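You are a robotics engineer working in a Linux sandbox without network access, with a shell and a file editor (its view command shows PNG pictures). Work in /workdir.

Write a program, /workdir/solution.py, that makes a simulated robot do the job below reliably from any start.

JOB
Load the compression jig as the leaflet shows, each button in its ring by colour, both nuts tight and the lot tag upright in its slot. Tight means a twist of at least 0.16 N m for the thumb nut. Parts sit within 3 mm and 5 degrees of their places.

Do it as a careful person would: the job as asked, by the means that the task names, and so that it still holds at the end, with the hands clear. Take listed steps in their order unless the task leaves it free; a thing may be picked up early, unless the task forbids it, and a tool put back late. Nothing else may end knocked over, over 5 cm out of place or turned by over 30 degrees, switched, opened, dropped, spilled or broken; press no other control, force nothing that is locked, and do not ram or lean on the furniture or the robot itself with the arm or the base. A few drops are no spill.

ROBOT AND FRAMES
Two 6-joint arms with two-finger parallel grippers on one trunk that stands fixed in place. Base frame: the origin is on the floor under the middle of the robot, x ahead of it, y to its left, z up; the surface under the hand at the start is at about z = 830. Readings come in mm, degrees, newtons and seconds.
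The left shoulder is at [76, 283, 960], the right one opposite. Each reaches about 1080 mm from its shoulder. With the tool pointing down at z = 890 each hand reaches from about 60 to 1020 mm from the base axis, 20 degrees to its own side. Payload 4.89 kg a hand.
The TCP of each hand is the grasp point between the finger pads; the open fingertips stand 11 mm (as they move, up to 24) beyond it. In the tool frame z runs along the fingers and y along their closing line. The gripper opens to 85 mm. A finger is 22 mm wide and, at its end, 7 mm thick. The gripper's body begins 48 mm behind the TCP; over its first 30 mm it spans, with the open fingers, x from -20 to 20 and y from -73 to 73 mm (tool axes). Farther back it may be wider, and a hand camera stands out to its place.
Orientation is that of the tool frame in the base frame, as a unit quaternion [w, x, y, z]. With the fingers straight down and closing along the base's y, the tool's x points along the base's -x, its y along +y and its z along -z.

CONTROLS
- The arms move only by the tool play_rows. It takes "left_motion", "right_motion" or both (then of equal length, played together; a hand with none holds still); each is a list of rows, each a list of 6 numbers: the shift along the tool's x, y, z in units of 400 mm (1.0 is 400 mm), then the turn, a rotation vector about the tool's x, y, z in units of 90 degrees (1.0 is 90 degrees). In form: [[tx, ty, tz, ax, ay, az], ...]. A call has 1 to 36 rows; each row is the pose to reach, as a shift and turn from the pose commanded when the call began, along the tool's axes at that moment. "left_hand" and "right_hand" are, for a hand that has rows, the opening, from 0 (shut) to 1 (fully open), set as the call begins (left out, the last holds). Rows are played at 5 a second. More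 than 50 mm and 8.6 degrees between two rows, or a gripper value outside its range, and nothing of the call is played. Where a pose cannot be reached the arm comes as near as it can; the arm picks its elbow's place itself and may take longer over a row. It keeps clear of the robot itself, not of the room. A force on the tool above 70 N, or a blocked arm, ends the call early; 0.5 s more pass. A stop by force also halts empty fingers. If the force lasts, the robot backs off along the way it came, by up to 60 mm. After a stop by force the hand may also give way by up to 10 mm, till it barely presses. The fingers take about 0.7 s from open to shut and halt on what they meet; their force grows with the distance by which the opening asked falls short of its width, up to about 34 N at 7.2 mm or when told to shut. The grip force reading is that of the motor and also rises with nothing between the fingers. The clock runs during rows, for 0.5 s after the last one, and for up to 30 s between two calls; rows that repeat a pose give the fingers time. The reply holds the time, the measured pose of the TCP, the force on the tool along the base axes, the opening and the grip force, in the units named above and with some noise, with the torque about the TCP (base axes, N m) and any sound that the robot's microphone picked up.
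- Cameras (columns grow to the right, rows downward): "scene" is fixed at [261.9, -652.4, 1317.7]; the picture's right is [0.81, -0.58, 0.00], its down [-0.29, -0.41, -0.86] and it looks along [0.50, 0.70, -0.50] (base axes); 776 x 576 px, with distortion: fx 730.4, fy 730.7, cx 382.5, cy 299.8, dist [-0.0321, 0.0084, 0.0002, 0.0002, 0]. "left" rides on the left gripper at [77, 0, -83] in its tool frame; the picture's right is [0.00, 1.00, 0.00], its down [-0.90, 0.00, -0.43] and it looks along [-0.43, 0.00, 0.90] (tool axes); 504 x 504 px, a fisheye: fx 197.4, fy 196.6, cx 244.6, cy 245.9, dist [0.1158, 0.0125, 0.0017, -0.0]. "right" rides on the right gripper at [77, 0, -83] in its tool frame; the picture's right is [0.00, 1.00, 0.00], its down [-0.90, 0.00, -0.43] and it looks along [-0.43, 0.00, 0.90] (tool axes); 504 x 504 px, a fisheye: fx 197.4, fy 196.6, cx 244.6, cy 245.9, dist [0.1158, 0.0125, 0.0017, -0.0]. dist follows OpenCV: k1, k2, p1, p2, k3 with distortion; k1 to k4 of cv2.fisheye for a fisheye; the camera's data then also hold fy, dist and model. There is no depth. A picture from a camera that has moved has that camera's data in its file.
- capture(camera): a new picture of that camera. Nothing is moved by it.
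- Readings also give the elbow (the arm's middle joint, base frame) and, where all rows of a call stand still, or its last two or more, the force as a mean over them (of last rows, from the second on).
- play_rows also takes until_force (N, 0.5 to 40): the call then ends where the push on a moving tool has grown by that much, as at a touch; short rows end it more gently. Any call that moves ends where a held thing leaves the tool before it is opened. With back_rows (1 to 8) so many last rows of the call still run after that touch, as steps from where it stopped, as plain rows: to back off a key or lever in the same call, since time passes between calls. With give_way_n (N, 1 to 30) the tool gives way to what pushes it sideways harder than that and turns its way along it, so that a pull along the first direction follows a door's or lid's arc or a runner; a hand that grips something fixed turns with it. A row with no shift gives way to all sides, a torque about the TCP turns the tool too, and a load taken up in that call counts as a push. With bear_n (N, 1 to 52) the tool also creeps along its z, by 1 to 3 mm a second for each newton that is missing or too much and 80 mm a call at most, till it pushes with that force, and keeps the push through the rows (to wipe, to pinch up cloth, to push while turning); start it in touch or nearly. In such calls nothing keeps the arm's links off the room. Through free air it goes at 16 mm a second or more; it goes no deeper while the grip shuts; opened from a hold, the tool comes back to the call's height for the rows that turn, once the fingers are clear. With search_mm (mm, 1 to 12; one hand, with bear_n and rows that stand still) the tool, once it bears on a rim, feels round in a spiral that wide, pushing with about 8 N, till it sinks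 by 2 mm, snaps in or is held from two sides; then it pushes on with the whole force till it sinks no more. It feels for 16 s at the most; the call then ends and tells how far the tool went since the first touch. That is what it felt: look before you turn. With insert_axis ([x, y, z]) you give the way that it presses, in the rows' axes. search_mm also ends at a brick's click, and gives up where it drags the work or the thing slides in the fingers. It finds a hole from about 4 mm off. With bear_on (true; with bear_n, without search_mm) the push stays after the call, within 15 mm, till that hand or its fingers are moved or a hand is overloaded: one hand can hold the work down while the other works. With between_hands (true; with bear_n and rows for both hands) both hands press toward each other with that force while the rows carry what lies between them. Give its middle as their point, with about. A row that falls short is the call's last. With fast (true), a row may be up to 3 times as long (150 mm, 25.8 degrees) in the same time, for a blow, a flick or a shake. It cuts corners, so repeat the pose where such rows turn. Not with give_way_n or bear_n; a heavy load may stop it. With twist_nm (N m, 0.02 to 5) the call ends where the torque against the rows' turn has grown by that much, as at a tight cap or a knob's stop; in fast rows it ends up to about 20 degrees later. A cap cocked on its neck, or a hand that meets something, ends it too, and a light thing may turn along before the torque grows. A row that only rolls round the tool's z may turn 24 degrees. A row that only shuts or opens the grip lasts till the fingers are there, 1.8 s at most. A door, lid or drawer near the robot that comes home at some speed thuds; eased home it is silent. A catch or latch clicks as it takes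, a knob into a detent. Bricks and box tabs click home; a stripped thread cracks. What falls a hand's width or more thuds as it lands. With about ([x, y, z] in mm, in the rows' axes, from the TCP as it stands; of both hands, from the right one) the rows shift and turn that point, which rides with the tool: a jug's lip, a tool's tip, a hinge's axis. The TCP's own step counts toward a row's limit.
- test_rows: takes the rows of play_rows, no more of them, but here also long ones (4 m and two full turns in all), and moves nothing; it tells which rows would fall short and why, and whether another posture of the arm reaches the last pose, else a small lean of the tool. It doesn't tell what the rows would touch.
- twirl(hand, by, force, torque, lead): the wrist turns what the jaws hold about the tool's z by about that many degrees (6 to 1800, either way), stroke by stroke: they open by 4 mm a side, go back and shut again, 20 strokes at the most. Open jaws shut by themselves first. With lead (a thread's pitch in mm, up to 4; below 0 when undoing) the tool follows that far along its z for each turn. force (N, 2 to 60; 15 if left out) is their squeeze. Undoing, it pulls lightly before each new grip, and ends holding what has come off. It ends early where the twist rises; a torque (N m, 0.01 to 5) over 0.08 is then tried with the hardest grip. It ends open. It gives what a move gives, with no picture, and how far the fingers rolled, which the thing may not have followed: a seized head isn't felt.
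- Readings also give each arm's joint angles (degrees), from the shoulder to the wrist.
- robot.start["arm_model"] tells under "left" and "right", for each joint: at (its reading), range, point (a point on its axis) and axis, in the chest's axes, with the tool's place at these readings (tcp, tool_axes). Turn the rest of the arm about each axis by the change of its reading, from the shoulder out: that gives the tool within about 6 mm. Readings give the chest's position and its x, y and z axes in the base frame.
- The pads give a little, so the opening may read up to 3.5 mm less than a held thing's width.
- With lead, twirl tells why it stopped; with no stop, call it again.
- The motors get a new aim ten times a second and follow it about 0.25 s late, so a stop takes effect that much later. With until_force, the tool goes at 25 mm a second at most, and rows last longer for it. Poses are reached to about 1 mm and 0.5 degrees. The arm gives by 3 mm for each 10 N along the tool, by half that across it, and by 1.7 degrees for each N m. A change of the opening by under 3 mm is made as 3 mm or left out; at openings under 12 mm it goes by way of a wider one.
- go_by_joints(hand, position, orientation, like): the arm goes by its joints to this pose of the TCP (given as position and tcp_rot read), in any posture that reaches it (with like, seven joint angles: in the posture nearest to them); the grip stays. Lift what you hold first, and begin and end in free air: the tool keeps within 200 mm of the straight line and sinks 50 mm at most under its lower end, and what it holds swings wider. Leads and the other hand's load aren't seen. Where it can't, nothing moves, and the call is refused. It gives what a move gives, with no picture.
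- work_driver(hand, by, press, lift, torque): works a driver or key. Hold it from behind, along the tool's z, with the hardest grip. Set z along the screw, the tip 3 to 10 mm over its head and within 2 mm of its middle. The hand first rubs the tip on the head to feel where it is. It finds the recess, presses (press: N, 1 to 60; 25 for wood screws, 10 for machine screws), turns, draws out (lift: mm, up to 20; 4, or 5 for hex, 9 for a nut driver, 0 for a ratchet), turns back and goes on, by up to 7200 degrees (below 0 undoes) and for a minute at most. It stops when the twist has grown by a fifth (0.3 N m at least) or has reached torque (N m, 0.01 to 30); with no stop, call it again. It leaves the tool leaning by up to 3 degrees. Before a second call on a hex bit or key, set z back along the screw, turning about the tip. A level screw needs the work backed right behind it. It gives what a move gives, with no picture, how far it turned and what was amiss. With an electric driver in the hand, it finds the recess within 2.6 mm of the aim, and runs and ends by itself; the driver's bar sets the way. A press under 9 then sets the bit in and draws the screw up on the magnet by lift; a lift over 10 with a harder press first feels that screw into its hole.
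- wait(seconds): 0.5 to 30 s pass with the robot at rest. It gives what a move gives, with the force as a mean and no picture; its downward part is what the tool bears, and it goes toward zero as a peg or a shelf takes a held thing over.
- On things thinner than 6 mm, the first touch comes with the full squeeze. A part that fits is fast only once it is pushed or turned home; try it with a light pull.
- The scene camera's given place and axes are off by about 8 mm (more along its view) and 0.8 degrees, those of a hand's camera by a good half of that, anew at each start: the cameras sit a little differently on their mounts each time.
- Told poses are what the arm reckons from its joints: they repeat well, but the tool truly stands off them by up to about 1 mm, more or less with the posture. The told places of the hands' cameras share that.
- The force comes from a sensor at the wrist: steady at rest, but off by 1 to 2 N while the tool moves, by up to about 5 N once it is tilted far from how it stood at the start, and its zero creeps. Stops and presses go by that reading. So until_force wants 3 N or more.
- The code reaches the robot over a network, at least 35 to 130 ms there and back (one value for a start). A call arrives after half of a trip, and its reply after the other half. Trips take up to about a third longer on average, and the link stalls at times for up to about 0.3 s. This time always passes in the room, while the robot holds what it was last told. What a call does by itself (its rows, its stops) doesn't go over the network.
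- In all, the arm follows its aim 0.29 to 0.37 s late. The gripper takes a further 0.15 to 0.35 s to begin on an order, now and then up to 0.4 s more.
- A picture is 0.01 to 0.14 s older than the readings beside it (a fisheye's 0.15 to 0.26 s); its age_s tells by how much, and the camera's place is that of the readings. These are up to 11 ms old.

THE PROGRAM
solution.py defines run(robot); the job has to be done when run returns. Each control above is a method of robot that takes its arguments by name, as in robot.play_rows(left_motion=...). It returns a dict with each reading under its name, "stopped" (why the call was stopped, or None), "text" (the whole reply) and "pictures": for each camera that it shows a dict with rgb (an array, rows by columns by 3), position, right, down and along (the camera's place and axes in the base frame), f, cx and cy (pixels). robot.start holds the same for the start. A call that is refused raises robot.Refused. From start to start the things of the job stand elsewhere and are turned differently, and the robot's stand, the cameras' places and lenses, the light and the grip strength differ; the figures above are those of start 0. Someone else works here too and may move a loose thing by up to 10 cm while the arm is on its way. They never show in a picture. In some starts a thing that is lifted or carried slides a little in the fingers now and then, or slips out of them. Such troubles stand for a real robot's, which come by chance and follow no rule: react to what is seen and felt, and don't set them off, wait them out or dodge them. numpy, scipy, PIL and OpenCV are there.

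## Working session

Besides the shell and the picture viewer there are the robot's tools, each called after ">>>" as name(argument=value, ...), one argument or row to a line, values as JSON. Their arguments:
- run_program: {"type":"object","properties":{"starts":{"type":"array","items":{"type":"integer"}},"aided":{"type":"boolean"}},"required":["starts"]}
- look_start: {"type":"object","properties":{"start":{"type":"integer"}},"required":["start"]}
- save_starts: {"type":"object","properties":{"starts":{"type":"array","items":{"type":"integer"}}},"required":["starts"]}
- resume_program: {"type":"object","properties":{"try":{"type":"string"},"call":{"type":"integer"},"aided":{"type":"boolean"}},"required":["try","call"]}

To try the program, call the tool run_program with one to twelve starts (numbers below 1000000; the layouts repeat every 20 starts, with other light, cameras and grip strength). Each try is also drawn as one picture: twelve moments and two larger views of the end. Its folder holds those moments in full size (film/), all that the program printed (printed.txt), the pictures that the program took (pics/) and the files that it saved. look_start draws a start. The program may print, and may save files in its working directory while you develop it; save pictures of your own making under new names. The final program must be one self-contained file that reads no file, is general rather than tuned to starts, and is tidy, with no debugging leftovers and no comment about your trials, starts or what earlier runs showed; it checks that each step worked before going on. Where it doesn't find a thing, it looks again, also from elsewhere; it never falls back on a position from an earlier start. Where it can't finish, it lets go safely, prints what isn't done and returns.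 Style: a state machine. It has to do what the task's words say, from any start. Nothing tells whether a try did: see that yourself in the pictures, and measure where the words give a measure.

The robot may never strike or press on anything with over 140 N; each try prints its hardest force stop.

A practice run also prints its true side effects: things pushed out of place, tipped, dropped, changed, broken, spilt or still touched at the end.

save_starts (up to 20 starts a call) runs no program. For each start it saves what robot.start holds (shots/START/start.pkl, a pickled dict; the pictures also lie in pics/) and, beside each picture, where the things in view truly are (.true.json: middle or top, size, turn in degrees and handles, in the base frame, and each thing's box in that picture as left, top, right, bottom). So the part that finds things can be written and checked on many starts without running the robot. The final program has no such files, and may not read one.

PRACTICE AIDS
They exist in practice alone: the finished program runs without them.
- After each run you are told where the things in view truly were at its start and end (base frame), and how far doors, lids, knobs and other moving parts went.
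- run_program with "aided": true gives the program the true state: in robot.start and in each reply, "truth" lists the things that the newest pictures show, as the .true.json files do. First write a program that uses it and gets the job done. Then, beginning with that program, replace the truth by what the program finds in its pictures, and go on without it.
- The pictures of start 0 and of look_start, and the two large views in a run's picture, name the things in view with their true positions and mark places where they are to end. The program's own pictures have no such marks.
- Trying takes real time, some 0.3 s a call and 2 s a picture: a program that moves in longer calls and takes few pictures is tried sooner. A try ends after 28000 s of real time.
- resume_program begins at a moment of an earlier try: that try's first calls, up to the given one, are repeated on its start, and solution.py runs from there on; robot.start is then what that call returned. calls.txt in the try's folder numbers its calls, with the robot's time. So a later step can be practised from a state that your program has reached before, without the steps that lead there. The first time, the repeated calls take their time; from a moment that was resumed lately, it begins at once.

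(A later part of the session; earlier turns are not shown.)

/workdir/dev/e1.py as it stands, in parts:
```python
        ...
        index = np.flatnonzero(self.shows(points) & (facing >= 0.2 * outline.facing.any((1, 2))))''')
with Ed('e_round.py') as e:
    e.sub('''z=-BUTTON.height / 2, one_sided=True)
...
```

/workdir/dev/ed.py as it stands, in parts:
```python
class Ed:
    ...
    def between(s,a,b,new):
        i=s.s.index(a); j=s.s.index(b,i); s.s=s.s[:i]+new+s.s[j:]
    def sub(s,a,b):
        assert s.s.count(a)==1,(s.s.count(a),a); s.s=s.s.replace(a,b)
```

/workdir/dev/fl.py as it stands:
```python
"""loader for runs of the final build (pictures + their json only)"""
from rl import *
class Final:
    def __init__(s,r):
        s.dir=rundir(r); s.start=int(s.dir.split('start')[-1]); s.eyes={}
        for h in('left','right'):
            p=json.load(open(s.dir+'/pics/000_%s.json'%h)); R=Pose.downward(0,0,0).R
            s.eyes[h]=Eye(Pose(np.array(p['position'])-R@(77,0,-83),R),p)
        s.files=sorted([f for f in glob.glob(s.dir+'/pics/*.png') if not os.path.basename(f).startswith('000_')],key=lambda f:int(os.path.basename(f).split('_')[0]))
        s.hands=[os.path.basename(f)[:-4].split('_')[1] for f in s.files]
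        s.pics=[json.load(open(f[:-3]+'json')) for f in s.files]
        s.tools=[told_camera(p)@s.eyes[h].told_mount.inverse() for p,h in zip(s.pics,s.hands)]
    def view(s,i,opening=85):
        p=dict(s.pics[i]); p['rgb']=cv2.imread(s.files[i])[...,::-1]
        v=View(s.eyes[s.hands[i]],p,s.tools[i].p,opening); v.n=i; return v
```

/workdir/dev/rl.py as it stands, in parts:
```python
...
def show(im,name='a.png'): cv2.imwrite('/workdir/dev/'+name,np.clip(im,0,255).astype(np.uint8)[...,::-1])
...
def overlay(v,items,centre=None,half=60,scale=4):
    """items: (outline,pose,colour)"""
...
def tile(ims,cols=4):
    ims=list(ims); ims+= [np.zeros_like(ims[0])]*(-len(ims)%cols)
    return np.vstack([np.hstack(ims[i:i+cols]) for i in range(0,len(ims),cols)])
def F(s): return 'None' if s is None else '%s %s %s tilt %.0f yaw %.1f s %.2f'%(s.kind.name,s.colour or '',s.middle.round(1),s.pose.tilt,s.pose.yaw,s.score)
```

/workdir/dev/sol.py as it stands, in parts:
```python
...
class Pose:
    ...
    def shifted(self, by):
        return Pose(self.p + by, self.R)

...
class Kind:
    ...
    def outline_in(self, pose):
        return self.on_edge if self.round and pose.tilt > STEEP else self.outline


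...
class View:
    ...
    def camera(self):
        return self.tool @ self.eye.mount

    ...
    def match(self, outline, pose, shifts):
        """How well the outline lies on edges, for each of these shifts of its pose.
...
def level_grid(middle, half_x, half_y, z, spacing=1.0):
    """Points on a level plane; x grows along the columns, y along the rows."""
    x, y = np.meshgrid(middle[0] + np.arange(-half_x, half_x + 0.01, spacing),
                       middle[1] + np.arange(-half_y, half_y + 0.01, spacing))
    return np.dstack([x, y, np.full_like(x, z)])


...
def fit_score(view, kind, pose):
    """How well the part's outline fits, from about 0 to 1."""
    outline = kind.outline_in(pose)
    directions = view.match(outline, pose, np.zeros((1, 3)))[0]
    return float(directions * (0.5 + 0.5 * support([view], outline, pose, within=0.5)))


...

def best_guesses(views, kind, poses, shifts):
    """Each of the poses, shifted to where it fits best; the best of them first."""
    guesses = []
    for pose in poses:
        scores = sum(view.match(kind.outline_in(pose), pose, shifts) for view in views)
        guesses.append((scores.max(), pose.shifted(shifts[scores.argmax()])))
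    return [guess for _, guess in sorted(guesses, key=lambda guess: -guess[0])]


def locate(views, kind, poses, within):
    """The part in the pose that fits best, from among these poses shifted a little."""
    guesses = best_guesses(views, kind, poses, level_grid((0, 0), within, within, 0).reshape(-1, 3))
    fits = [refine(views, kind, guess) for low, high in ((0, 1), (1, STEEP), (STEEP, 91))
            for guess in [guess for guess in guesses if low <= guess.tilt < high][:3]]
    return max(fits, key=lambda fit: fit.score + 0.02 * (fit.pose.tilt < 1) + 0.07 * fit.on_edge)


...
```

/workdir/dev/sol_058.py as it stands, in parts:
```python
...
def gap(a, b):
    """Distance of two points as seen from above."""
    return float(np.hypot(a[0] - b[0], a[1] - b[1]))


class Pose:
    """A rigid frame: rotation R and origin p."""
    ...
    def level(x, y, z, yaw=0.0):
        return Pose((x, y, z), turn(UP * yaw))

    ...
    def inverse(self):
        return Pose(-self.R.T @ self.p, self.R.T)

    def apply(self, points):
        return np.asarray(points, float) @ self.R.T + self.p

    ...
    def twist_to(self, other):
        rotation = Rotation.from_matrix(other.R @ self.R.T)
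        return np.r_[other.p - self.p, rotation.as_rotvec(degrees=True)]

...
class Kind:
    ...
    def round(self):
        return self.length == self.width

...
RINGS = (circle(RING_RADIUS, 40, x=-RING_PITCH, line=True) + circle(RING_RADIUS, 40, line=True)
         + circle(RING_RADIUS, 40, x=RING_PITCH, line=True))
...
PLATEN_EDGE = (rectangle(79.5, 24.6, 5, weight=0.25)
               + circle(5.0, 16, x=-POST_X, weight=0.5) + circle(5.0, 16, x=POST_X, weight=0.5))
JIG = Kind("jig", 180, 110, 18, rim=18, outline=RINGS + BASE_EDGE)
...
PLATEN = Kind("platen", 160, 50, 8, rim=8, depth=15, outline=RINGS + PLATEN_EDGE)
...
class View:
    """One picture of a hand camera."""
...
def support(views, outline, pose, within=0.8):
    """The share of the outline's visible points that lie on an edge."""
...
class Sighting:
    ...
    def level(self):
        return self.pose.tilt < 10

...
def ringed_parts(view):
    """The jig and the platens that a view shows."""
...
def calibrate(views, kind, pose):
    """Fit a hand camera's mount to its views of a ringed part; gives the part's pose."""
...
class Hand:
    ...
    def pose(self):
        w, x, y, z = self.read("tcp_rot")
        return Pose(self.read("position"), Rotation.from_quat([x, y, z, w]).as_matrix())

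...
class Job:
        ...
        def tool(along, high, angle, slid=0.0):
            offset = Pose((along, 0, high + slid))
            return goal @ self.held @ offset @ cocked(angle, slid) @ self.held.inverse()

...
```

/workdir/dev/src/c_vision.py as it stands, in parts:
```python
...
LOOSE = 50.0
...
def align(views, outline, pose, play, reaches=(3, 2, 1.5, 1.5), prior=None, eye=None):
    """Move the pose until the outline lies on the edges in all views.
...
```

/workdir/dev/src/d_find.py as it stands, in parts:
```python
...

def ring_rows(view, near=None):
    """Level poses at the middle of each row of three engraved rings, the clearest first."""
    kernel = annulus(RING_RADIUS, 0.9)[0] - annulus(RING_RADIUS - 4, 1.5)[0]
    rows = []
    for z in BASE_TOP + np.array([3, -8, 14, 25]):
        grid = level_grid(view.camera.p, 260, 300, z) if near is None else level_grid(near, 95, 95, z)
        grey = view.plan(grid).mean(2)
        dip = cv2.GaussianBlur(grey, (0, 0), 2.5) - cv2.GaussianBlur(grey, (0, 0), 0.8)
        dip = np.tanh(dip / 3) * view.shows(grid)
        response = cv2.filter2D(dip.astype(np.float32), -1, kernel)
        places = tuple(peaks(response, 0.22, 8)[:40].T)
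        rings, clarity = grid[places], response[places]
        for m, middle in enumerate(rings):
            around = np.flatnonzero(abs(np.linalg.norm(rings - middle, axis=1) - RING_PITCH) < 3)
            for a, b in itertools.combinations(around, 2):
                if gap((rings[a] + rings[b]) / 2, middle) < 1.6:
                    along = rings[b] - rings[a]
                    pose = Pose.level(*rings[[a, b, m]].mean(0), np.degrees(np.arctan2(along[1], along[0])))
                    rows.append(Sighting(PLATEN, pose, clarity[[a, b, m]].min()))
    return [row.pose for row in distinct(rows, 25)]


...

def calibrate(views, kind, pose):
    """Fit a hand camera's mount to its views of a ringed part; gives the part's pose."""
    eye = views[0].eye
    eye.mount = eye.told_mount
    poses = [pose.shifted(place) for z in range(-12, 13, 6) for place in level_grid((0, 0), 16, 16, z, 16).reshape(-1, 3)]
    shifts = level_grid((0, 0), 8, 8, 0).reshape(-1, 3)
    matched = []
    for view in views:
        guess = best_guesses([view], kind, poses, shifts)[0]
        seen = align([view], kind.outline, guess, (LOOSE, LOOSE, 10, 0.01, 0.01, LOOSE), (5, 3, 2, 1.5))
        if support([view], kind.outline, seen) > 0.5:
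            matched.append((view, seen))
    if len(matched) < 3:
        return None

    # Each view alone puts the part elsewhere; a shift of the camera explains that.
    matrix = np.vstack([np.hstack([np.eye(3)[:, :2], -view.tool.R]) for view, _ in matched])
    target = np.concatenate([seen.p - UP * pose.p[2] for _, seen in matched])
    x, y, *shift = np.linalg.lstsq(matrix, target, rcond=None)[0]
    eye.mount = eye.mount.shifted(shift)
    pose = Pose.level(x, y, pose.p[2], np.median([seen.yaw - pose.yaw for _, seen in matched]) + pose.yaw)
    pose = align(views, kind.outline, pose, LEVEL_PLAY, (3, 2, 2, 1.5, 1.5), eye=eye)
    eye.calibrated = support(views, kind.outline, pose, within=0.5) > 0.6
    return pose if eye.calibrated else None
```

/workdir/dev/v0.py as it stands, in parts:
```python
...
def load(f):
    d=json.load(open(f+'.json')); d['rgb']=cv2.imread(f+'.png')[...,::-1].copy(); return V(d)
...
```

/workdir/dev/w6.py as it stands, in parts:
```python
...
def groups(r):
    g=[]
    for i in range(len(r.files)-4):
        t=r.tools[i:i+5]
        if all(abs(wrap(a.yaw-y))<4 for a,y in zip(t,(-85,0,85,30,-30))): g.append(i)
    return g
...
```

```bash
cd /workdir/dev; cat > w9.py <<'EOF'
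from w6 import *
import sol_058 as old
def one(d):
    r=Final(d); T=json.load(open('/workdir/shots/%d/pics/000_scene.true.json'%(r.start%20)))['things']
    T=[t for t in T if t['name'] in('platen','compression jig')]
    G=groups(r); out=[]
    if not G: return d
    seen=[(r.hands[i],x) for i in range(min(G[0],26)) for x in ringed_parts(r.view(i))]
    cnt=[''.join(h[0] for h,x in seen if gap(x.middle,t['centre'])<25) for t in T]
    fp=[F(x) for h,x in seen if min(gap(x.middle,t['centre']) for t in T)>25]
    for i in G[:5]:
        V=[r.view(k) for k in range(i,i+5)]; p=V[1].tool.p
        t=min(T,key=lambda t:gap(t['centre'],p)); kind=PLATEN if t['name']=='platen' else JIG
        near=[x for h,x in seen if gap(x.middle,p)<20]
        g=Pose.level(*p[:2],854 if kind is PLATEN else 848,max(near,key=lambda x:x.score).pose.yaw if near else t['yaw'])
        e=V[0].eye
        t0=time.process_time(); pose=calibrate(V,kind,g); t0=time.process_time()-t0; m=e.mount
        s='FAIL' if pose is None else '%.2f'%support(V,kind.outline,pose,0.5)
        po=old.calibrate(V,old.PLATEN if kind is PLATEN else old.JIG,g); mo=e.mount
        dd='oldFAIL m %s'%e.told_mount.twist_to(m).round(2) if po is None else '' if pose is None else 'dm %.2f/%.2f dp %.2f'%(np.linalg.norm(m.twist_to(mo)[:3]),np.linalg.norm(m.twist_to(mo)[3:]),np.linalg.norm(pose.p-po.p))
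        out.append('%s %s %s %s %.1fs'%(r.hands[i][0],kind.name[:3],s,dd,t0))
        e.mount=e.told_mount
    return '%s %s %s %s'%(d.split('/')[-1],cnt,' | '.join(out),fp or '')
if __name__=='__main__':
    ds=[d for a in sys.argv[1:] for d in sorted(glob.glob('/workdir/runs/%s*'%a))]
    with mp.Pool(2) as P:
        for o in P.imap(one,ds): print(o,flush=True)
EOF
time python3 w9.py 058 057
```

```text
058_start120 ['llllrr', 'llrrrrrr', 'lrrrr'] r jig 0.96 dm 0.00/0.00 dp 0.00 0.5s | l jig 0.96 dm 0.00/0.00 dp 0.00 0.5s 
058_start121 ['lllrrr', 'rrrr', 'rrrr'] r jig 0.97 dm 0.00/0.00 dp 0.00 0.5s | l jig 0.98 dm 0.00/0.00 dp 0.00 0.5s 
058_start122 ['lllllr', 'llr', 'llrr'] r pla 0.71 oldFAIL m [-2.47  5.56 -1.47  0.32 -0.32  0.25] 0.5s | r pla 0.78 oldFAIL m [-2.78  3.93 -2.38  0.03 -0.13 -0.22] 0.5s | r pla 0.72 oldFAIL m [-2.46  5.88 -1.91  0.36 -0.29  0.2 ] 0.4s | r pla 0.77 dm 5.41/1.27 dp 2.18 0.5s | l jig 0.96 dm 0.00/0.00 dp 0.00 0.5s 
058_start123 ['llllrrr', 'lrrrrrrr', 'rrrr'] r jig 0.96 dm 0.03/0.01 dp 0.00 0.5s | l jig 0.97 dm 0.01/0.00 dp 0.00 0.5s ['platen  [ 725.9 -110.7  852.4] tilt 0 yaw 87.7 s 0.55']
058_start126 ['llllrr', 'llrrrrrrrr', 'lrrrrr'] r pla 0.95 dm 0.00/0.00 dp 0.00 0.5s | l jig 0.97 dm 0.00/0.00 dp 0.00 0.5s 
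058_start127 ['llllrr', 'llrrrrr', 'lrrrr'] r jig 0.97 dm 0.00/0.00 dp 0.00 0.5s | l jig 0.97 dm 0.00/0.00 dp 0.00 0.5s 
057_start100 ['llllllrr', 'lllrrrrr', 'lrrrr'] r jig 0.97 dm 0.00/0.00 dp 0.00 0.5s | l jig 0.96 dm 0.01/0.00 dp 0.00 0.5s 
057_start101 ['lllrrr', 'rrrrr', 'rrrr'] r jig 0.96 dm 0.00/0.00 dp 0.00 0.5s | l jig 0.96 dm 0.01/0.00 dp 0.00 0.5s 
057_start102 ['lllllr', 'llrrrr', 'llrrrr'] r pla 0.94 dm 0.00/0.00 dp 0.00 0.5s | l jig 0.96 dm 0.01/0.00 dp 0.00 0.5s ['platen  [777.1 -22.8 852.2] tilt 0 yaw 83.1 s 0.66']
057_start103 ['llllrrr', 'lrrrrrrrr', 'rrrrr'] r jig 0.96 dm 0.00/0.00 dp 0.00 0.5s | l jig 0.98 dm 0.00/0.00 dp 0.00 0.5s ['platen  [449.  58. 862.] tilt 0 yaw -89.3 s 0.54']
057_start104 ['lllrrr', 'lrrrrrr', 'lrrrrr'] r jig 0.95 dm 0.00/0.00 dp 0.00 0.5s | l jig 0.96 dm 0.00/0.00 dp 0.00 0.5s ['platen  [ 692.6 -142.   855. ] tilt 0 yaw 89.9 s 0.54']
057_start105 ['lllrr', 'rr', 'lrrr'] r jig 0.96 dm 0.00/0.00 dp 0.00 0.5s | l jig 0.96 dm 0.00/0.00 dp 0.00 0.5s ['platen  [ 557.1 -155.7  846.1] tilt 0 yaw -82.9 s 0.55']
057_start106 ['llllrr', 'llrrrr', 'lrr'] r pla 0.90 dm 0.00/0.00 dp 0.00 0.5s | l jig 0.97 dm 0.00/0.00 dp 0.00 0.5s ['jig  [746.4 -94.2 852.9] tilt 0 yaw 95.5 s 0.52']
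057_start107 ['llllrrr', 'llrrrrrr', 'lrrrrr'] r jig 0.98 dm 0.00/0.00 dp 0.00 0.5s | l jig 0.98 dm 0.00/0.00 dp 0.00 0.5s 
057_start108 ['llllrrr', 'lrrrrrr', 'rrr'] r jig 0.97 dm 0.00/0.00 dp 0.00 0.4s | l jig 0.97 dm 0.00/0.00 dp 0.00 0.4s 
057_start109 ['llllrr', 'lrrrr', 'lrrrr'] r jig 0.96 dm 0.00/0.00 dp 0.00 0.5s | l jig 0.95 dm 0.00/0.00 dp 0.00 0.5s 
real	1m10.301s
user	2m7.860s
sys	0m10.319s
```

```bash
cd /workdir/dev; cat > w10.py <<'EOF'
from w6 import *
import sol_058 as old
import fl
r=Final('/workdir/runs/058_start122')
T=json.load(open('/workdir/shots/2/pics/000_scene.true.json'))['things']
T=[t for t in T if t['name']=='platen']
ims=[]
for i in (24,29,58,63):
    V=[r.view(k) for k in range(i,i+5)]; p=V[1].tool.p; e=V[0].eye
    t=min(T,key=lambda t:gap(t['centre'],p))
    g=Pose.level(*p[:2],854,t['yaw'])
    for name,f,k in (('new',calibrate,PLATEN),('old',old.calibrate,old.PLATEN)):
        pose=f(V,k,g)
        if pose is None: print(i,name,None); continue
        # where does a point 110 mm under the TCP appear to be, relative to the told mount
        q=np.array([0,0,110.]); err=[(e.mount@e.told_mount.inverse()).apply(q)-q]
        print(i,name,pose.p.round(2),round(pose.yaw,2),t['centre'],e.told_mount.twist_to(e.mount).round(2),np.round(err,2),[round(support([v],RINGS,pose,.5),2) for v in V],[round(support([v],PLATEN_EDGE,pose,.5),2) for v in V])
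        if i==63 or (i==24): ims+=[overlay(v,[(PLATEN.outline,pose,(255,0,0))],pose.p,85,2) for v in V]
show(tile(ims,5))
for d in ('057_start102','057_start103','058_start123','057_start106'):
    r=Final('/workdir/runs/'+d)
    for i in range(24):
        v=r.view(i); vo=old.View(v.eye,dict(r.pics[i],rgb=v.image),r.tools[i].p,85)
        a=[F(x) for x in ringed_parts(v) if x.score<.7]; b=[F(x) for x in old.ringed_parts(vo) if x.score<.7]
        if a or b: print(d,i,a,b)
EOF
python3 w10.py
```

```text
24 new [771.94 -61.59 854.  ] -96.87 [773.0, -62.0, 850.0] [-2.5   5.52 -1.49  0.31 -0.31  0.25] [[-3.56  4.12 -1.92]] [np.float64(0.96), np.float64(1.0), np.float64(0.93), np.float64(0.83), np.float64(0.95)] [np.float64(0.61), np.float64(0.24), np.float64(0.51), np.float64(0.2), np.float64(0.32)]
24 old None
29 new [859.09 -71.72 854.  ] -96.26 [861.0, -72.0, 850.0] [-2.79  3.93 -2.38  0.03 -0.13 -0.22] [[-3.23  4.14 -2.56]] [np.float64(0.98), np.float64(0.98), np.float64(0.97), np.float64(0.95), np.float64(0.99)] [np.float64(0.43), np.float64(0.32), np.float64(0.43), np.float64(0.32), np.float64(0.47)]
29 old None
58 new [771.87 -61.46 854.  ] -96.75 [773.0, -62.0, 850.0] [-2.43  5.88 -1.91  0.36 -0.3   0.21] [[-3.43  4.4  -2.31]] [np.float64(0.97), np.float64(0.98), np.float64(0.88), np.float64(0.94), np.float64(0.98)] [np.float64(0.59), np.float64(0.24), np.float64(0.47), np.float64(0.17), np.float64(0.39)]
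58 old None
63 new [859.44 -71.84 854.  ] -96.67 [861.0, -72.0, 850.0] [-2.19  3.94 -2.5  -0.06 -0.36  0.02] [[-3.4   4.11 -2.98]] [np.float64(0.97), np.float64(1.0), np.float64(0.94), np.float64(1.0), np.float64(1.0)] [np.float64(0.47), np.float64(0.25), np.float64(0.38), np.float64(0.28), np.float64(0.37)]
63 old [857.53 -72.88 854.  ] -97.62 [861.0, -72.0, 850.0] [ 1.64  0.79 -0.21 -0.86 -1.08  0.72] [[-1.99  2.68 -1.71]] [np.float64(0.12), np.float64(0.97), np.float64(0.06), np.float64(0.92), np.float64(1.0)] [np.float64(0.43), np.float64(0.28), np.float64(0.21), np.float64(0.45), np.float64(0.36)]
057_start102 5 ['platen  [777.1 -22.8 852.2] tilt 0 yaw 83.1 s 0.66'] ['platen  [777.1 -22.8 852.2] tilt 0 yaw 83.1 s 0.66']
057_start103 11 ['jig  [ 721.5 -152.9  839.6] tilt 0 yaw -92.7 s 0.65'] ['jig  [ 721.5 -152.9  839.6] tilt 0 yaw -92.7 s 0.65']
057_start103 12 ['platen  [449.  58. 862.] tilt 0 yaw -89.3 s 0.54'] ['platen  [449.  58. 862.] tilt 0 yaw -89.3 s 0.54']
057_start103 21 ['platen  [ 716.5 -150.1  845.9] tilt 0 yaw -92.4 s 0.67'] ['platen  [ 716.5 -150.1  845.9] tilt 0 yaw -92.4 s 0.67']
057_start103 23 ['platen  [ 717.5 -151.8  845.2] tilt 0 yaw -92.4 s 0.62'] ['platen  [ 717.5 -151.8  845.2] tilt 0 yaw -92.4 s 0.62']
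058_start123 11 ['platen  [ 724.6 -146.9  853.4] tilt 0 yaw -92.6 s 0.69'] ['platen  [ 724.6 -146.9  853.4] tilt 0 yaw -92.6 s 0.69']
058_start123 18 ['platen  [ 725.9 -110.7  852.4] tilt 0 yaw 87.7 s 0.55'] ['platen  [ 725.9 -110.7  852.4] tilt 0 yaw 87.7 s 0.55']
058_start123 21 ['platen  [ 724.5 -153.6  853.8] tilt 0 yaw -92.4 s 0.61'] ['platen  [ 724.5 -153.6  853.8] tilt 0 yaw -92.4 s 0.61']
058_start123 23 ['platen  [ 725.6 -151.6  854.1] tilt 0 yaw -92.5 s 0.62'] ['platen  [ 725.6 -151.6  854.1] tilt 0 yaw -92.5 s 0.62']
057_start106 16 ['jig  [746.4 -94.2 852.9] tilt 0 yaw 95.5 s 0.52'] ['platen  [746.3 -94.1 858.3] tilt 0 yaw 95.4 s 0.51']
```

View /workdir/dev/a.png

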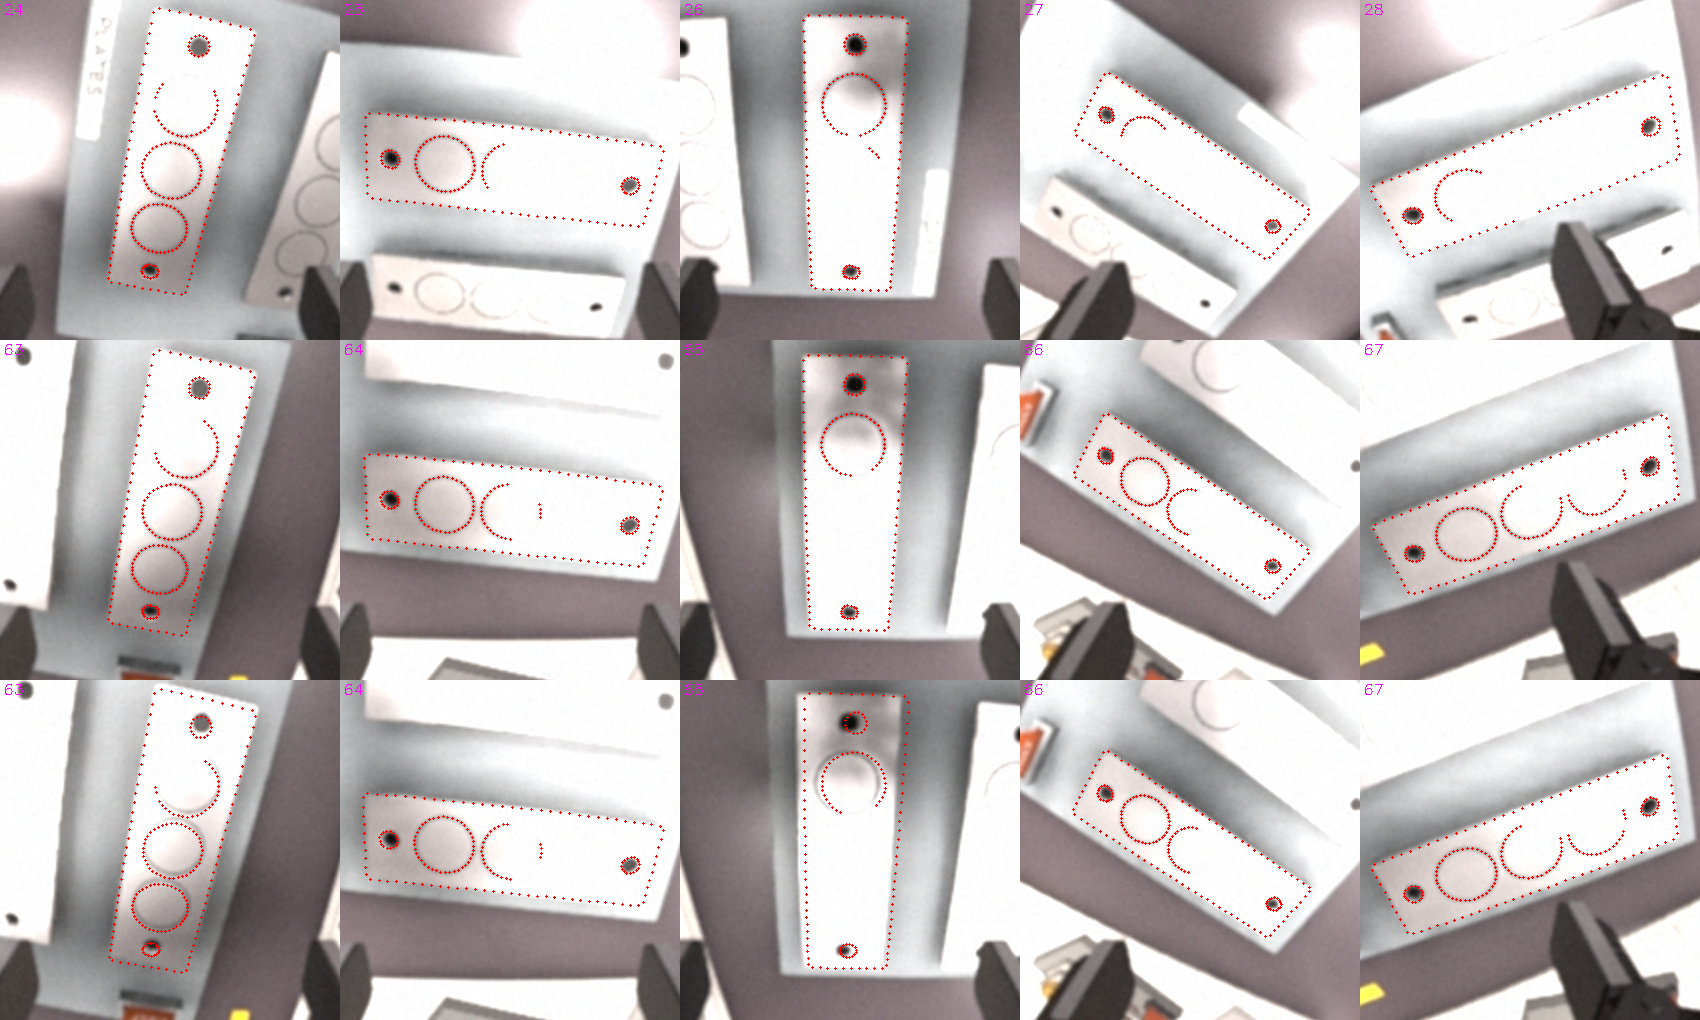

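```bash
cd /workdir/dev; cat > w11.py <<'EOF'
from w6 import *
r=Final('/workdir/runs/058_start122')
T=json.load(open('/workdir/shots/2/pics/000_scene.true.json'))['things']
T=[t for t in T if t['name']=='platen']
for i in (24,29,58,63):
    V=[r.view(k) for k in range(i,i+5)]; p=V[1].tool.p; e=V[0].eye
    t=min(T,key=lambda t:gap(t['centre'],p))
    g=Pose.level(*p[:2],854,t['yaw'])
    pose=calibrate(V,PLATEN,g)
    for a,b in ((0,1),(1,2),(0,2),(3,4)):
        W=[V[a],V[b]]
        q=align(W, PLATEN.outline, pose.shifted(np.array([3,-3,2])), (LOOSE, LOOSE, 10, 3, 3, LOOSE), (5, 3, 2, 1.5))
        print(i,a,b,pose.twist_to(q).round(2),[round(float(support([v],PLATEN.outline,q)),2) for v in W],round(float(support(W,PLATEN.outline,q)),2),[round(float(fit_score(v,PLATEN,q)),2) for v in W], 'off', [round(float(support(W,PLATEN.outline,align(W, PLATEN.outline, pose@Pose((dx,0,0)), (LOOSE, LOOSE, 10, 3, 3, LOOSE), (5, 3, 2, 1.5)))),2) for dx in (36,-36,18)])
EOF
python3 w11.py
```

```text
24 0 1 [ 0.02 -0.08 -0.03  0.23  0.17  0.01] [0.91, 0.76] 0.85 [0.36, 0.38] off [0.55, 0.6, 0.21]
24 1 2 [ 0.03  0.   -0.01  0.18 -0.42  0.01] [0.76, 0.83] 0.79 [0.38, 0.35] off [0.48, 0.41, 0.19]
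24 0 2 [ 0.07  0.02  0.17  0.17  0.3  -0.03] [0.9, 0.86] 0.89 [0.36, 0.36] off [0.55, 0.57, 0.23]
24 3 4 [ 0.68 -0.4  -2.03 -1.25 -4.68  0.31] [0.66, 0.69] 0.67 [0.45, 0.41] off [0.41, 0.28, 0.39]
29 0 1 [-0.05  0.21  0.89  0.79  0.69 -0.02] [0.91, 0.79] 0.86 [0.36, 0.36] off [0.58, 0.63, 0.15]
29 1 2 [ 0.2  -0.01  0.03  0.64  0.49 -0.06] [0.81, 0.83] 0.81 [0.37, 0.37] off [0.5, 0.44, 0.17]
29 0 2 [-0.   -0.05  0.13  0.4   0.31 -0.02] [0.9, 0.84] 0.88 [0.35, 0.38] off [0.54, 0.58, 0.16]
29 3 4 [ 0.2  -0.1  -0.53  0.64 -0.69  0.35] [0.85, 0.93] 0.9 [0.33, 0.42] off [0.58, 0.58, 0.23]
58 0 1 [ 0.02  0.02  0.3   0.44  0.16 -0.08] [0.91, 0.73] 0.84 [0.36, 0.37] off [0.54, 0.62, 0.22]
58 1 2 [ 0.08  0.04  0.03  0.54 -0.83 -0.02] [0.74, 0.84] 0.79 [0.37, 0.42] off [0.46, 0.42, 0.22]
58 0 2 [ 0.1   0.08  0.49  0.43  0.33 -0.03] [0.91, 0.84] 0.89 [0.35, 0.42] off [0.52, 0.58, 0.23]
58 3 4 [-0.14 -0.14 -0.05  1.01 -1.81  0.71] [0.65, 0.87] 0.78 [0.42, 0.45] off [0.45, 0.3, 0.3]
63 0 1 [-0.02  0.18  0.75  0.57  0.06  0.07] [0.93, 0.81] 0.88 [0.34, 0.38] off [0.59, 0.65, 0.17]
63 1 2 [ 0.1   0.04  0.45  0.81 -0.03 -0.02] [0.82, 0.85] 0.83 [0.38, 0.44] off [0.49, 0.44, 0.2]
63 0 2 [0.01 0.07 0.47 0.47 0.26 0.06] [0.92, 0.84] 0.89 [0.34, 0.44] off [0.53, 0.56, 0.2]
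63 3 4 [-0.2  -0.11 -0.02  0.87 -0.94  0.59] [0.86, 0.94] 0.91 [0.43, 0.46] off [0.59, 0.59, 0.21]
```

```bash
cd /workdir/dev; cat > /tmp/e2.py <<'EOF'
import sys; sys.path.insert(0,'/workdir/dev')
from ed import Ed
with Ed('d_find.py') as e:
    e.sub('''    poses = [pose.shifted(place) for z in range(-12, 13, 6) for place in level_grid((0, 0), 16, 16, z, 16).reshape(-1, 3)]
''','''    poses = [pose.shifted(by) for by in itertools.product((-16, 0, 16), (-16, 0, 16), range(-12, 13, 6))]
''')
EOF
python3 /tmp/e2.py; cat src/*.py > sol.py; time python3 w9.py 056 055 046 045 042 039 021 | cut -c1-170
```

```text
056_start91 ['llllrr', 'rrrrr', 'rrrr'] r jig 0.96 dm 0.01/0.00 dp 0.00 0.4s | l jig 0.95 dm 0.00/0.00 dp 0.00 0.4s ['jig  [663.6  71.9 847.9] tilt 0 yaw 0.4 s 0.58', 'pl
056_start92 ['lllrrr', 'rrrr', 'rrrr'] r jig 0.96 dm 0.00/0.00 dp 0.00 0.4s | l jig 0.96 dm 0.00/0.00 dp 0.00 0.4s 
056_start93 ['llrrrr', 'rrrr', 'rrrr'] r jig 0.95 dm 0.01/0.00 dp 0.00 0.4s | l jig 0.96 dm 0.00/0.00 dp 0.00 0.4s 
056_start94 ['llllrrrrr', 'rrrr', 'rr'] r jig 0.96 dm 0.00/0.00 dp 0.00 0.4s | l jig 0.98 dm 0.00/0.00 dp 0.00 0.4s 
056_start95 ['llrrr', 'rrrr', 'rrr'] r jig 0.96 dm 0.00/0.00 dp 0.00 0.4s | l jig 0.97 dm 0.00/0.00 dp 0.00 0.4s 
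056_start96 ['llllr', 'lrrrr', 'lrrrr'] r jig 0.97 dm 0.00/0.00 dp 0.00 0.4s | l jig 0.96 dm 0.01/0.00 dp 0.00 0.4s ['platen  [ 755.9 -146.4  846.1] tilt 0 yaw -89.7 s 0.
056_start97 ['llllrr', 'lrrrrr', 'rrrrr'] r jig 0.95 dm 0.00/0.00 dp 0.00 0.4s | l jig 0.97 dm 0.00/0.00 dp 0.00 0.4s ['platen  [ 674.9 -180.7  845.7] tilt 0 yaw 66.4 s 0
056_start98 ['lllrrr', 'rrrrrr', 'rrrr'] r jig 0.95 dm 0.00/0.00 dp 0.00 0.4s | l jig 0.95 dm 0.00/0.00 dp 0.00 0.4s 
055_start63 ['llllrrr', 'lrrrrrrr', 'rrrrr'] r jig 0.96 dm 0.01/0.00 dp 0.00 0.4s | l jig 0.97 dm 0.00/0.00 dp 0.00 0.4s 
055_start64 ['lllrrr', 'lrrrrr', 'rrrr'] r jig 0.96 dm 0.00/0.00 dp 0.00 0.4s | l jig 0.95 dm 0.00/0.00 dp 0.00 0.4s 
055_start68 ['llllrr', 'lrrrrrrrr', 'rrrrr'] r jig 0.97 dm 0.00/0.00 dp 0.00 0.4s | l jig 0.97 dm 0.00/0.00 dp 0.00 0.4s 
055_start82 ['lllllr', 'llrrrrr', 'llrrr'] r pla 0.95 dm 0.01/0.00 dp 0.00 0.5s | l jig 0.96 dm 0.00/0.00 dp 0.00 0.4s ['platen  [778.2 -37.2 838.2] tilt 0 yaw 83.7 s 0.5
055_start87 ['lllrr', 'llrrrrrr', 'lrrrrr'] r jig 0.97 dm 0.00/0.00 dp 0.00 0.5s | l jig 0.97 dm 0.00/0.00 dp 0.00 0.4s 
055_start90 ['llllrr', 'llrrrr', 'lrrrr'] r jig 0.97 dm 0.00/0.00 dp 0.00 0.5s | l jig 0.97 dm 0.00/0.00 dp 0.00 0.5s ['platen  [ 719.4 -150.5  847.7] tilt 0 yaw -92.1 s 
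046_start63 ['llllrrr', 'lrrrrrrr', 'rrrrr'] r jig 0.97 dm 0.01/0.00 dp 0.00 0.5s | l jig 0.97 dm 0.00/0.00 dp 0.00 0.5s 
046_start64 ['lllrrr', 'lrrrrr', 'rrrrr'] r jig 0.96 dm 0.00/0.00 dp 0.00 0.5s | l jig 0.95 dm 0.00/0.00 dp 0.00 0.5s 
046_start65 ['lllrrr', 'rrrrr', 'rrrrr'] r jig 0.96 dm 0.00/0.00 dp 0.00 0.4s | l jig 0.96 dm 0.00/0.00 dp 0.00 0.4s ['platen  [ 562.1 -157.3  848.1] tilt 0 yaw 97.5 s 0.
046_start68 ['llllrr', 'lrrrrrrrr', 'rrrrr'] r jig 0.97 dm 0.00/0.00 dp 0.00 0.4s | l jig 0.97 dm 0.00/0.00 dp 0.00 0.4s 
046_start69 ['llllrr', 'llrrrr', 'lrrr'] r jig 0.96 dm 0.00/0.00 dp 0.00 0.4s | l jig 0.96 dm 0.00/0.00 dp 0.00 0.4s 
046_start80 ['llllllrr', 'lrrrrrr', 'llrrrr'] r jig 0.95 dm 0.01/0.00 dp 0.00 0.4s | l jig 0.97 dm 0.00/0.00 dp 0.00 0.4s 
045_start61 ['lllrrr', 'rrrr', 'rrr'] r jig 0.96 dm 0.00/0.00 dp 0.00 0.4s | l jig 0.96 dm 0.00/0.00 dp 0.00 0.4s 
045_start62 ['lllllr', 'llrr', 'llrrr'] r pla 0.91 dm 0.00/0.00 dp 0.00 0.4s | l jig 0.96 dm 0.00/0.00 dp 0.00 0.4s 
045_start67 ['llllrr', 'llrrrr', 'lrrrr'] r jig 0.97 dm 0.00/0.00 dp 0.00 0.4s | l jig 0.96 dm 0.01/0.00 dp 0.00 0.4s 
045_start70 ['llllrr', 'llrrrrr', 'lrrrr'] r pla 0.94 dm 0.00/0.00 dp 0.00 0.4s | l jig 0.98 dm 0.01/0.00 dp 0.00 0.4s 
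045_start80 ['llllllrr', 'lrrrrr', 'llrrrr'] r jig 0.94 dm 0.02/0.01 dp 0.00 0.4s | l jig 0.96 dm 0.01/0.00 dp 0.00 0.4s 
045_start86 ['llllllrr', 'llrrrrrr', 'lrrrr'] r jig 0.97 dm 0.01/0.00 dp 0.00 0.5s | l jig 0.97 dm 0.00/0.00 dp 0.00 0.5s ['platen  [743.  -93.9 855.3] tilt 0 yaw 95.9 s 
042_start45 ['lllrrr', 'rrrrr', 'rrrrr'] r jig 0.95 dm 0.00/0.00 dp 0.00 0.5s | l jig 0.95 dm 0.01/0.00 dp 0.00 0.5s 
042_start56 ['llllr', 'lrrrr', 'lrrrr'] r jig 0.97 dm 0.00/0.00 dp 0.00 0.5s | l jig 0.96 dm 0.01/0.00 dp 0.00 0.5s 
042_start58 ['lllrrr', 'rrrr', 'rrrr'] r jig 0.97 dm 0.00/0.00 dp 0.00 0.5s | l jig 0.97 dm 0.00/0.00 dp 0.00 0.5s 
042_start59 ['llllrr', 'llrrrrrr', 'lrrrrr'] r jig 0.97 dm 0.00/0.00 dp 0.00 0.5s | l jig 0.97 dm 0.00/0.00 dp 0.00 0.5s 
042_start60 ['llllllrr', 'llrrrrr', 'llrrrr'] r jig 0.96 dm 0.00/0.00 dp 0.00 0.5s | l jig 0.96 dm 0.00/0.00 dp 0.00 0.5s 
042_start73 ['llrrrr', 'rrrr', 'rrrr'] r jig 0.96 dm 0.00/0.00 dp 0.00 0.5s | l jig 0.97 dm 0.00/0.00 dp 0.00 0.5s 
039_start49 ['llllrr', 'lrr', 'lrrr'] r jig 0.97 dm 0.00/0.00 dp 0.00 0.5s | l jig 0.95 dm 0.01/0.00 dp 0.00 0.5s 
039_start50 ['llllrr', 'llrrrrr', 'lrrrr'] r pla 0.92 dm 0.01/0.00 dp 0.00 0.5s | l jig 0.97 dm 0.00/0.00 dp 0.00 0.5s ['platen  [ 719.8 -148.2  847.1] tilt 0 yaw -92.7 s
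039_start51 ['llllrr', 'rrrrr', 'rrrrr'] r jig 0.96 dm 0.00/0.00 dp 0.00 0.5s | l jig 0.96 dm 0.00/0.00 dp 0.00 0.5s ['platen  [ 558.6 -166.5  855.6] tilt 0 yaw 92.7 s 0.
039_start54 ['lllllrrrr', 'rrr', 'rrrr'] r jig 0.97 dm 0.00/0.00 dp 0.00 0.5s | l jig 0.97 dm 0.00/0.00 dp 0.00 0.5s 
039_start56 ['llllr', 'lrrrr', 'lrrrr'] r jig 0.96 dm 0.00/0.00 dp 0.00 0.5s | l jig 0.96 dm 0.01/0.00 dp 0.00 0.5s 
039_start57 ['llllrr', 'lrrrrr', 'rrrrr'] r jig 0.95 dm 0.02/0.00 dp 0.00 0.5s | l jig 0.96 dm 0.00/0.00 dp 0.00 0.5s ['platen  [ 647.3 -248.6  860.5] tilt 0 yaw 65.3 s 0
021_start40 ['llllllrr', 'llrrrrr', 'lrrrr'] r jig 0.96 dm 0.01/0.00 dp 0.00 0.5s | l jig 0.96 dm 0.01/0.00 dp 0.00 0.5s 
021_start41 ['lllrrr', 'rrrr', 'rrrr'] r jig 0.97 dm 0.00/0.00 dp 0.00 0.5s | l jig 0.96 dm 0.00/0.00 dp 0.00 0.5s 
021_start42 ['lllllr', 'llrrrr', 'llrrrr'] r pla 0.96 dm 0.01/0.00 dp 0.00 0.5s | l jig 0.96 dm 0.00/0.00 dp 0.00 0.5s 
021_start43 ['llllrrr', 'lrrrrrr', 'rrrrr'] r jig 0.97 dm 0.00/0.00 dp 0.00 0.5s | l jig 0.97 dm 0.00/0.00 dp 0.00 0.5s 
021_start44 ['lllrrr', 'rrrrr', 'rrrrr'] r jig 0.95 dm 0.00/0.00 dp 0.00 0.5s | l jig 0.97 dm 0.00/0.00 dp 0.00 0.5s 
021_start48 ['llllrr', 'lrrrrr', 'rrr'] r jig 0.96 dm 0.01/0.00 dp 0.00 0.5s | l jig 0.97 dm 0.01/0.00 dp 0.00 0.5s 
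real	2m49.697s
user	5m5.061s
sys	0m26.804s
```

```bash
cd /workdir/dev; cat > /tmp/e3.py <<'EOF'
import sys; sys.path.insert(0,'/workdir/dev')
from ed import Ed
with Ed('d_find.py') as e:
    e.sub('def ring_rows(view, near=None):','def ring_rows(view):')
    e.sub('''level_grid(view.camera.p, 260, 300, z) if near is None else level_grid(near, 95, 95, z)''','''level_grid(view.camera.p, 260, 300, z)''')
    e.sub('''def calibrate(views, kind, pose):''','''def best_guesses(views, kind, poses, shifts):
    """Each of the poses, shifted to where it fits best; the best of them first."""
    guesses = []
    for pose in poses:
        scores = sum(view.match(kind.outline_in(pose), pose, shifts) for view in views)
        guesses.append((scores.max(), pose.shifted(shifts[scores.argmax()])))
    return [guess for _, guess in sorted(guesses, key=lambda guess: -guess[0])]


def calibrate(views, kind, pose):''')
with Ed('e_round.py') as e:
    e.between('def best_guesses(','def locate(views','')
EOF
python3 /tmp/e3.py; ./build.sh final; python3 w9.py 058_start122 058_start120 | cut -c1-250; awk 'length>118' sol.py; diff sol_058.py ../solution.py; rm -rf src_059; cp -r src src_059
```

```text
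058_start122 ['lllllr', 'llr', 'llrr'] r pla 0.71 oldFAIL m [-2.47  5.56 -1.47  0.32 -0.32  0.25] 0.5s | r pla 0.78 oldFAIL m [-2.78  3.93 -2.38  0.03 -0.13 -0.22] 0.4s | r pla 0.72 oldFAIL m [-2.46  5.88 -1.91  0.36 -0.29  0.2 ] 0.4s | r pla 0.77 dm
058_start120 ['llllrr', 'llrrrrrr', 'lrrrr'] r jig 0.96 dm 0.00/0.00 dp 0.00 0.5s | l jig 0.96 dm 0.00/0.00 dp 0.00 0.5s 
340a341,345
>     @functools.cached_property
>     def darkest(self):
>         """The darkest level within a few pixels; near 255 where a glare has burnt the picture out."""
>         return cv2.erode(self.image.mean(2), np.ones((5, 5), np.uint8))
> 
385c390
<         """The outline's visible points: their indices, pixels and normals."""
---
>         """The outline's visible points: their indices, pixels and normals. A glare hides thin lines."""
386a392
>         pixels = self.project(points)
388,391c394,397
<         index = np.flatnonzero(self.shows(points) & (facing >= 0.2 * outline.facing.any((1, 2))))
<         pixels = self.project(points[index])
<         along = unit(self.project(points[index] + 0.1 * outline.tangents[index] @ pose.R.T) - pixels)
<         return index, pixels, np.c_[along[:, 1], -along[:, 0]]
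---
>         burnt = outline.line & (sample(self.darkest, pixels[None])[0] > 245)
>         index = np.flatnonzero(self.shows(points) & (facing >= 0.2 * outline.facing.any((1, 2))) & ~burnt)
>         along = unit(self.project(points[index] + 0.1 * outline.tangents[index] @ pose.R.T) - pixels[index])
>         return index, pixels[index], np.c_[along[:, 1], -along[:, 0]]
557c563
< def ring_rows(view, near=None):
---
> def ring_rows(view):
562c568
<         grid = level_grid(view.camera.p, 260, 300, z) if near is None else level_grid(near, 95, 95, z)
---
>         grid = level_grid(view.camera.p, 260, 300, z)
602a609,617
> def best_guesses(views, kind, poses, shifts):
>     """Each of the poses, shifted to where it fits best; the best of them first."""
>     guesses = []
>     for pose in poses:
>         scores = sum(view.match(kind.outline_in(pose), pose, shifts) for view in views)
>         guesses.append((scores.max(), pose.shifted(shifts[scores.argmax()])))
>     return [guess for _, guess in sorted(guesses, key=lambda guess: -guess[0])]
> 
> 
606a622,623
>     poses = [pose.shifted(by) for by in itertools.product((-16, 0, 16), (-16, 0, 16), range(-12, 13, 6))]
>     shifts = level_grid((0, 0), 8, 8, 0).reshape(-1, 3)
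609,612c626,629
<         rows = [row for row in ring_rows(view, pose.p) if gap(row.p, pose.p) < 25]
<         if rows:
<             row = Pose.level(*rows[0].p, pose.yaw + wrap(rows[0].yaw - pose.yaw, 180))
<             matched.append((view, align([view], RINGS, row, (LOOSE, LOOSE, 10, 0.01, 0.01, LOOSE))))
---
>         guess = best_guesses([view], kind, poses, shifts)[0]
>         seen = align([view], kind.outline, guess, (LOOSE, LOOSE, 10, 0.01, 0.01, LOOSE), (5, 3, 2, 1.5))
>         if support([view], kind.outline, seen) > 0.5:
>             matched.append((view, seen))
622,624c639,640
<     pose = align(views, RINGS, pose, LEVEL_PLAY, (3, 2), eye=eye)
<     pose = align(views, kind.outline, pose, LEVEL_PLAY, (2, 1.5, 1.5), eye=eye)
<     eye.calibrated = support(views, RINGS, pose, within=0.5) > 0.6
---
>     pose = align(views, kind.outline, pose, LEVEL_PLAY, (3, 2, 2, 1.5, 1.5), eye=eye)
>     eye.calibrated = support(views, kind.outline, pose, within=0.5) > 0.6
681,689d696
< 
< 
< def best_guesses(views, kind, poses, shifts):
<     """Each of the poses, shifted to where it fits best; the best of them first."""
<     guesses = []
<     for pose in poses:
<         scores = sum(view.match(kind.outline_in(pose), pose, shifts) for view in views)
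<         guesses.append((scores.max(), pose.shifted(shifts[scores.argmax()])))
<     return [guess for _, guess in sorted(guesses, key=lambda guess: -guess[0])]
```

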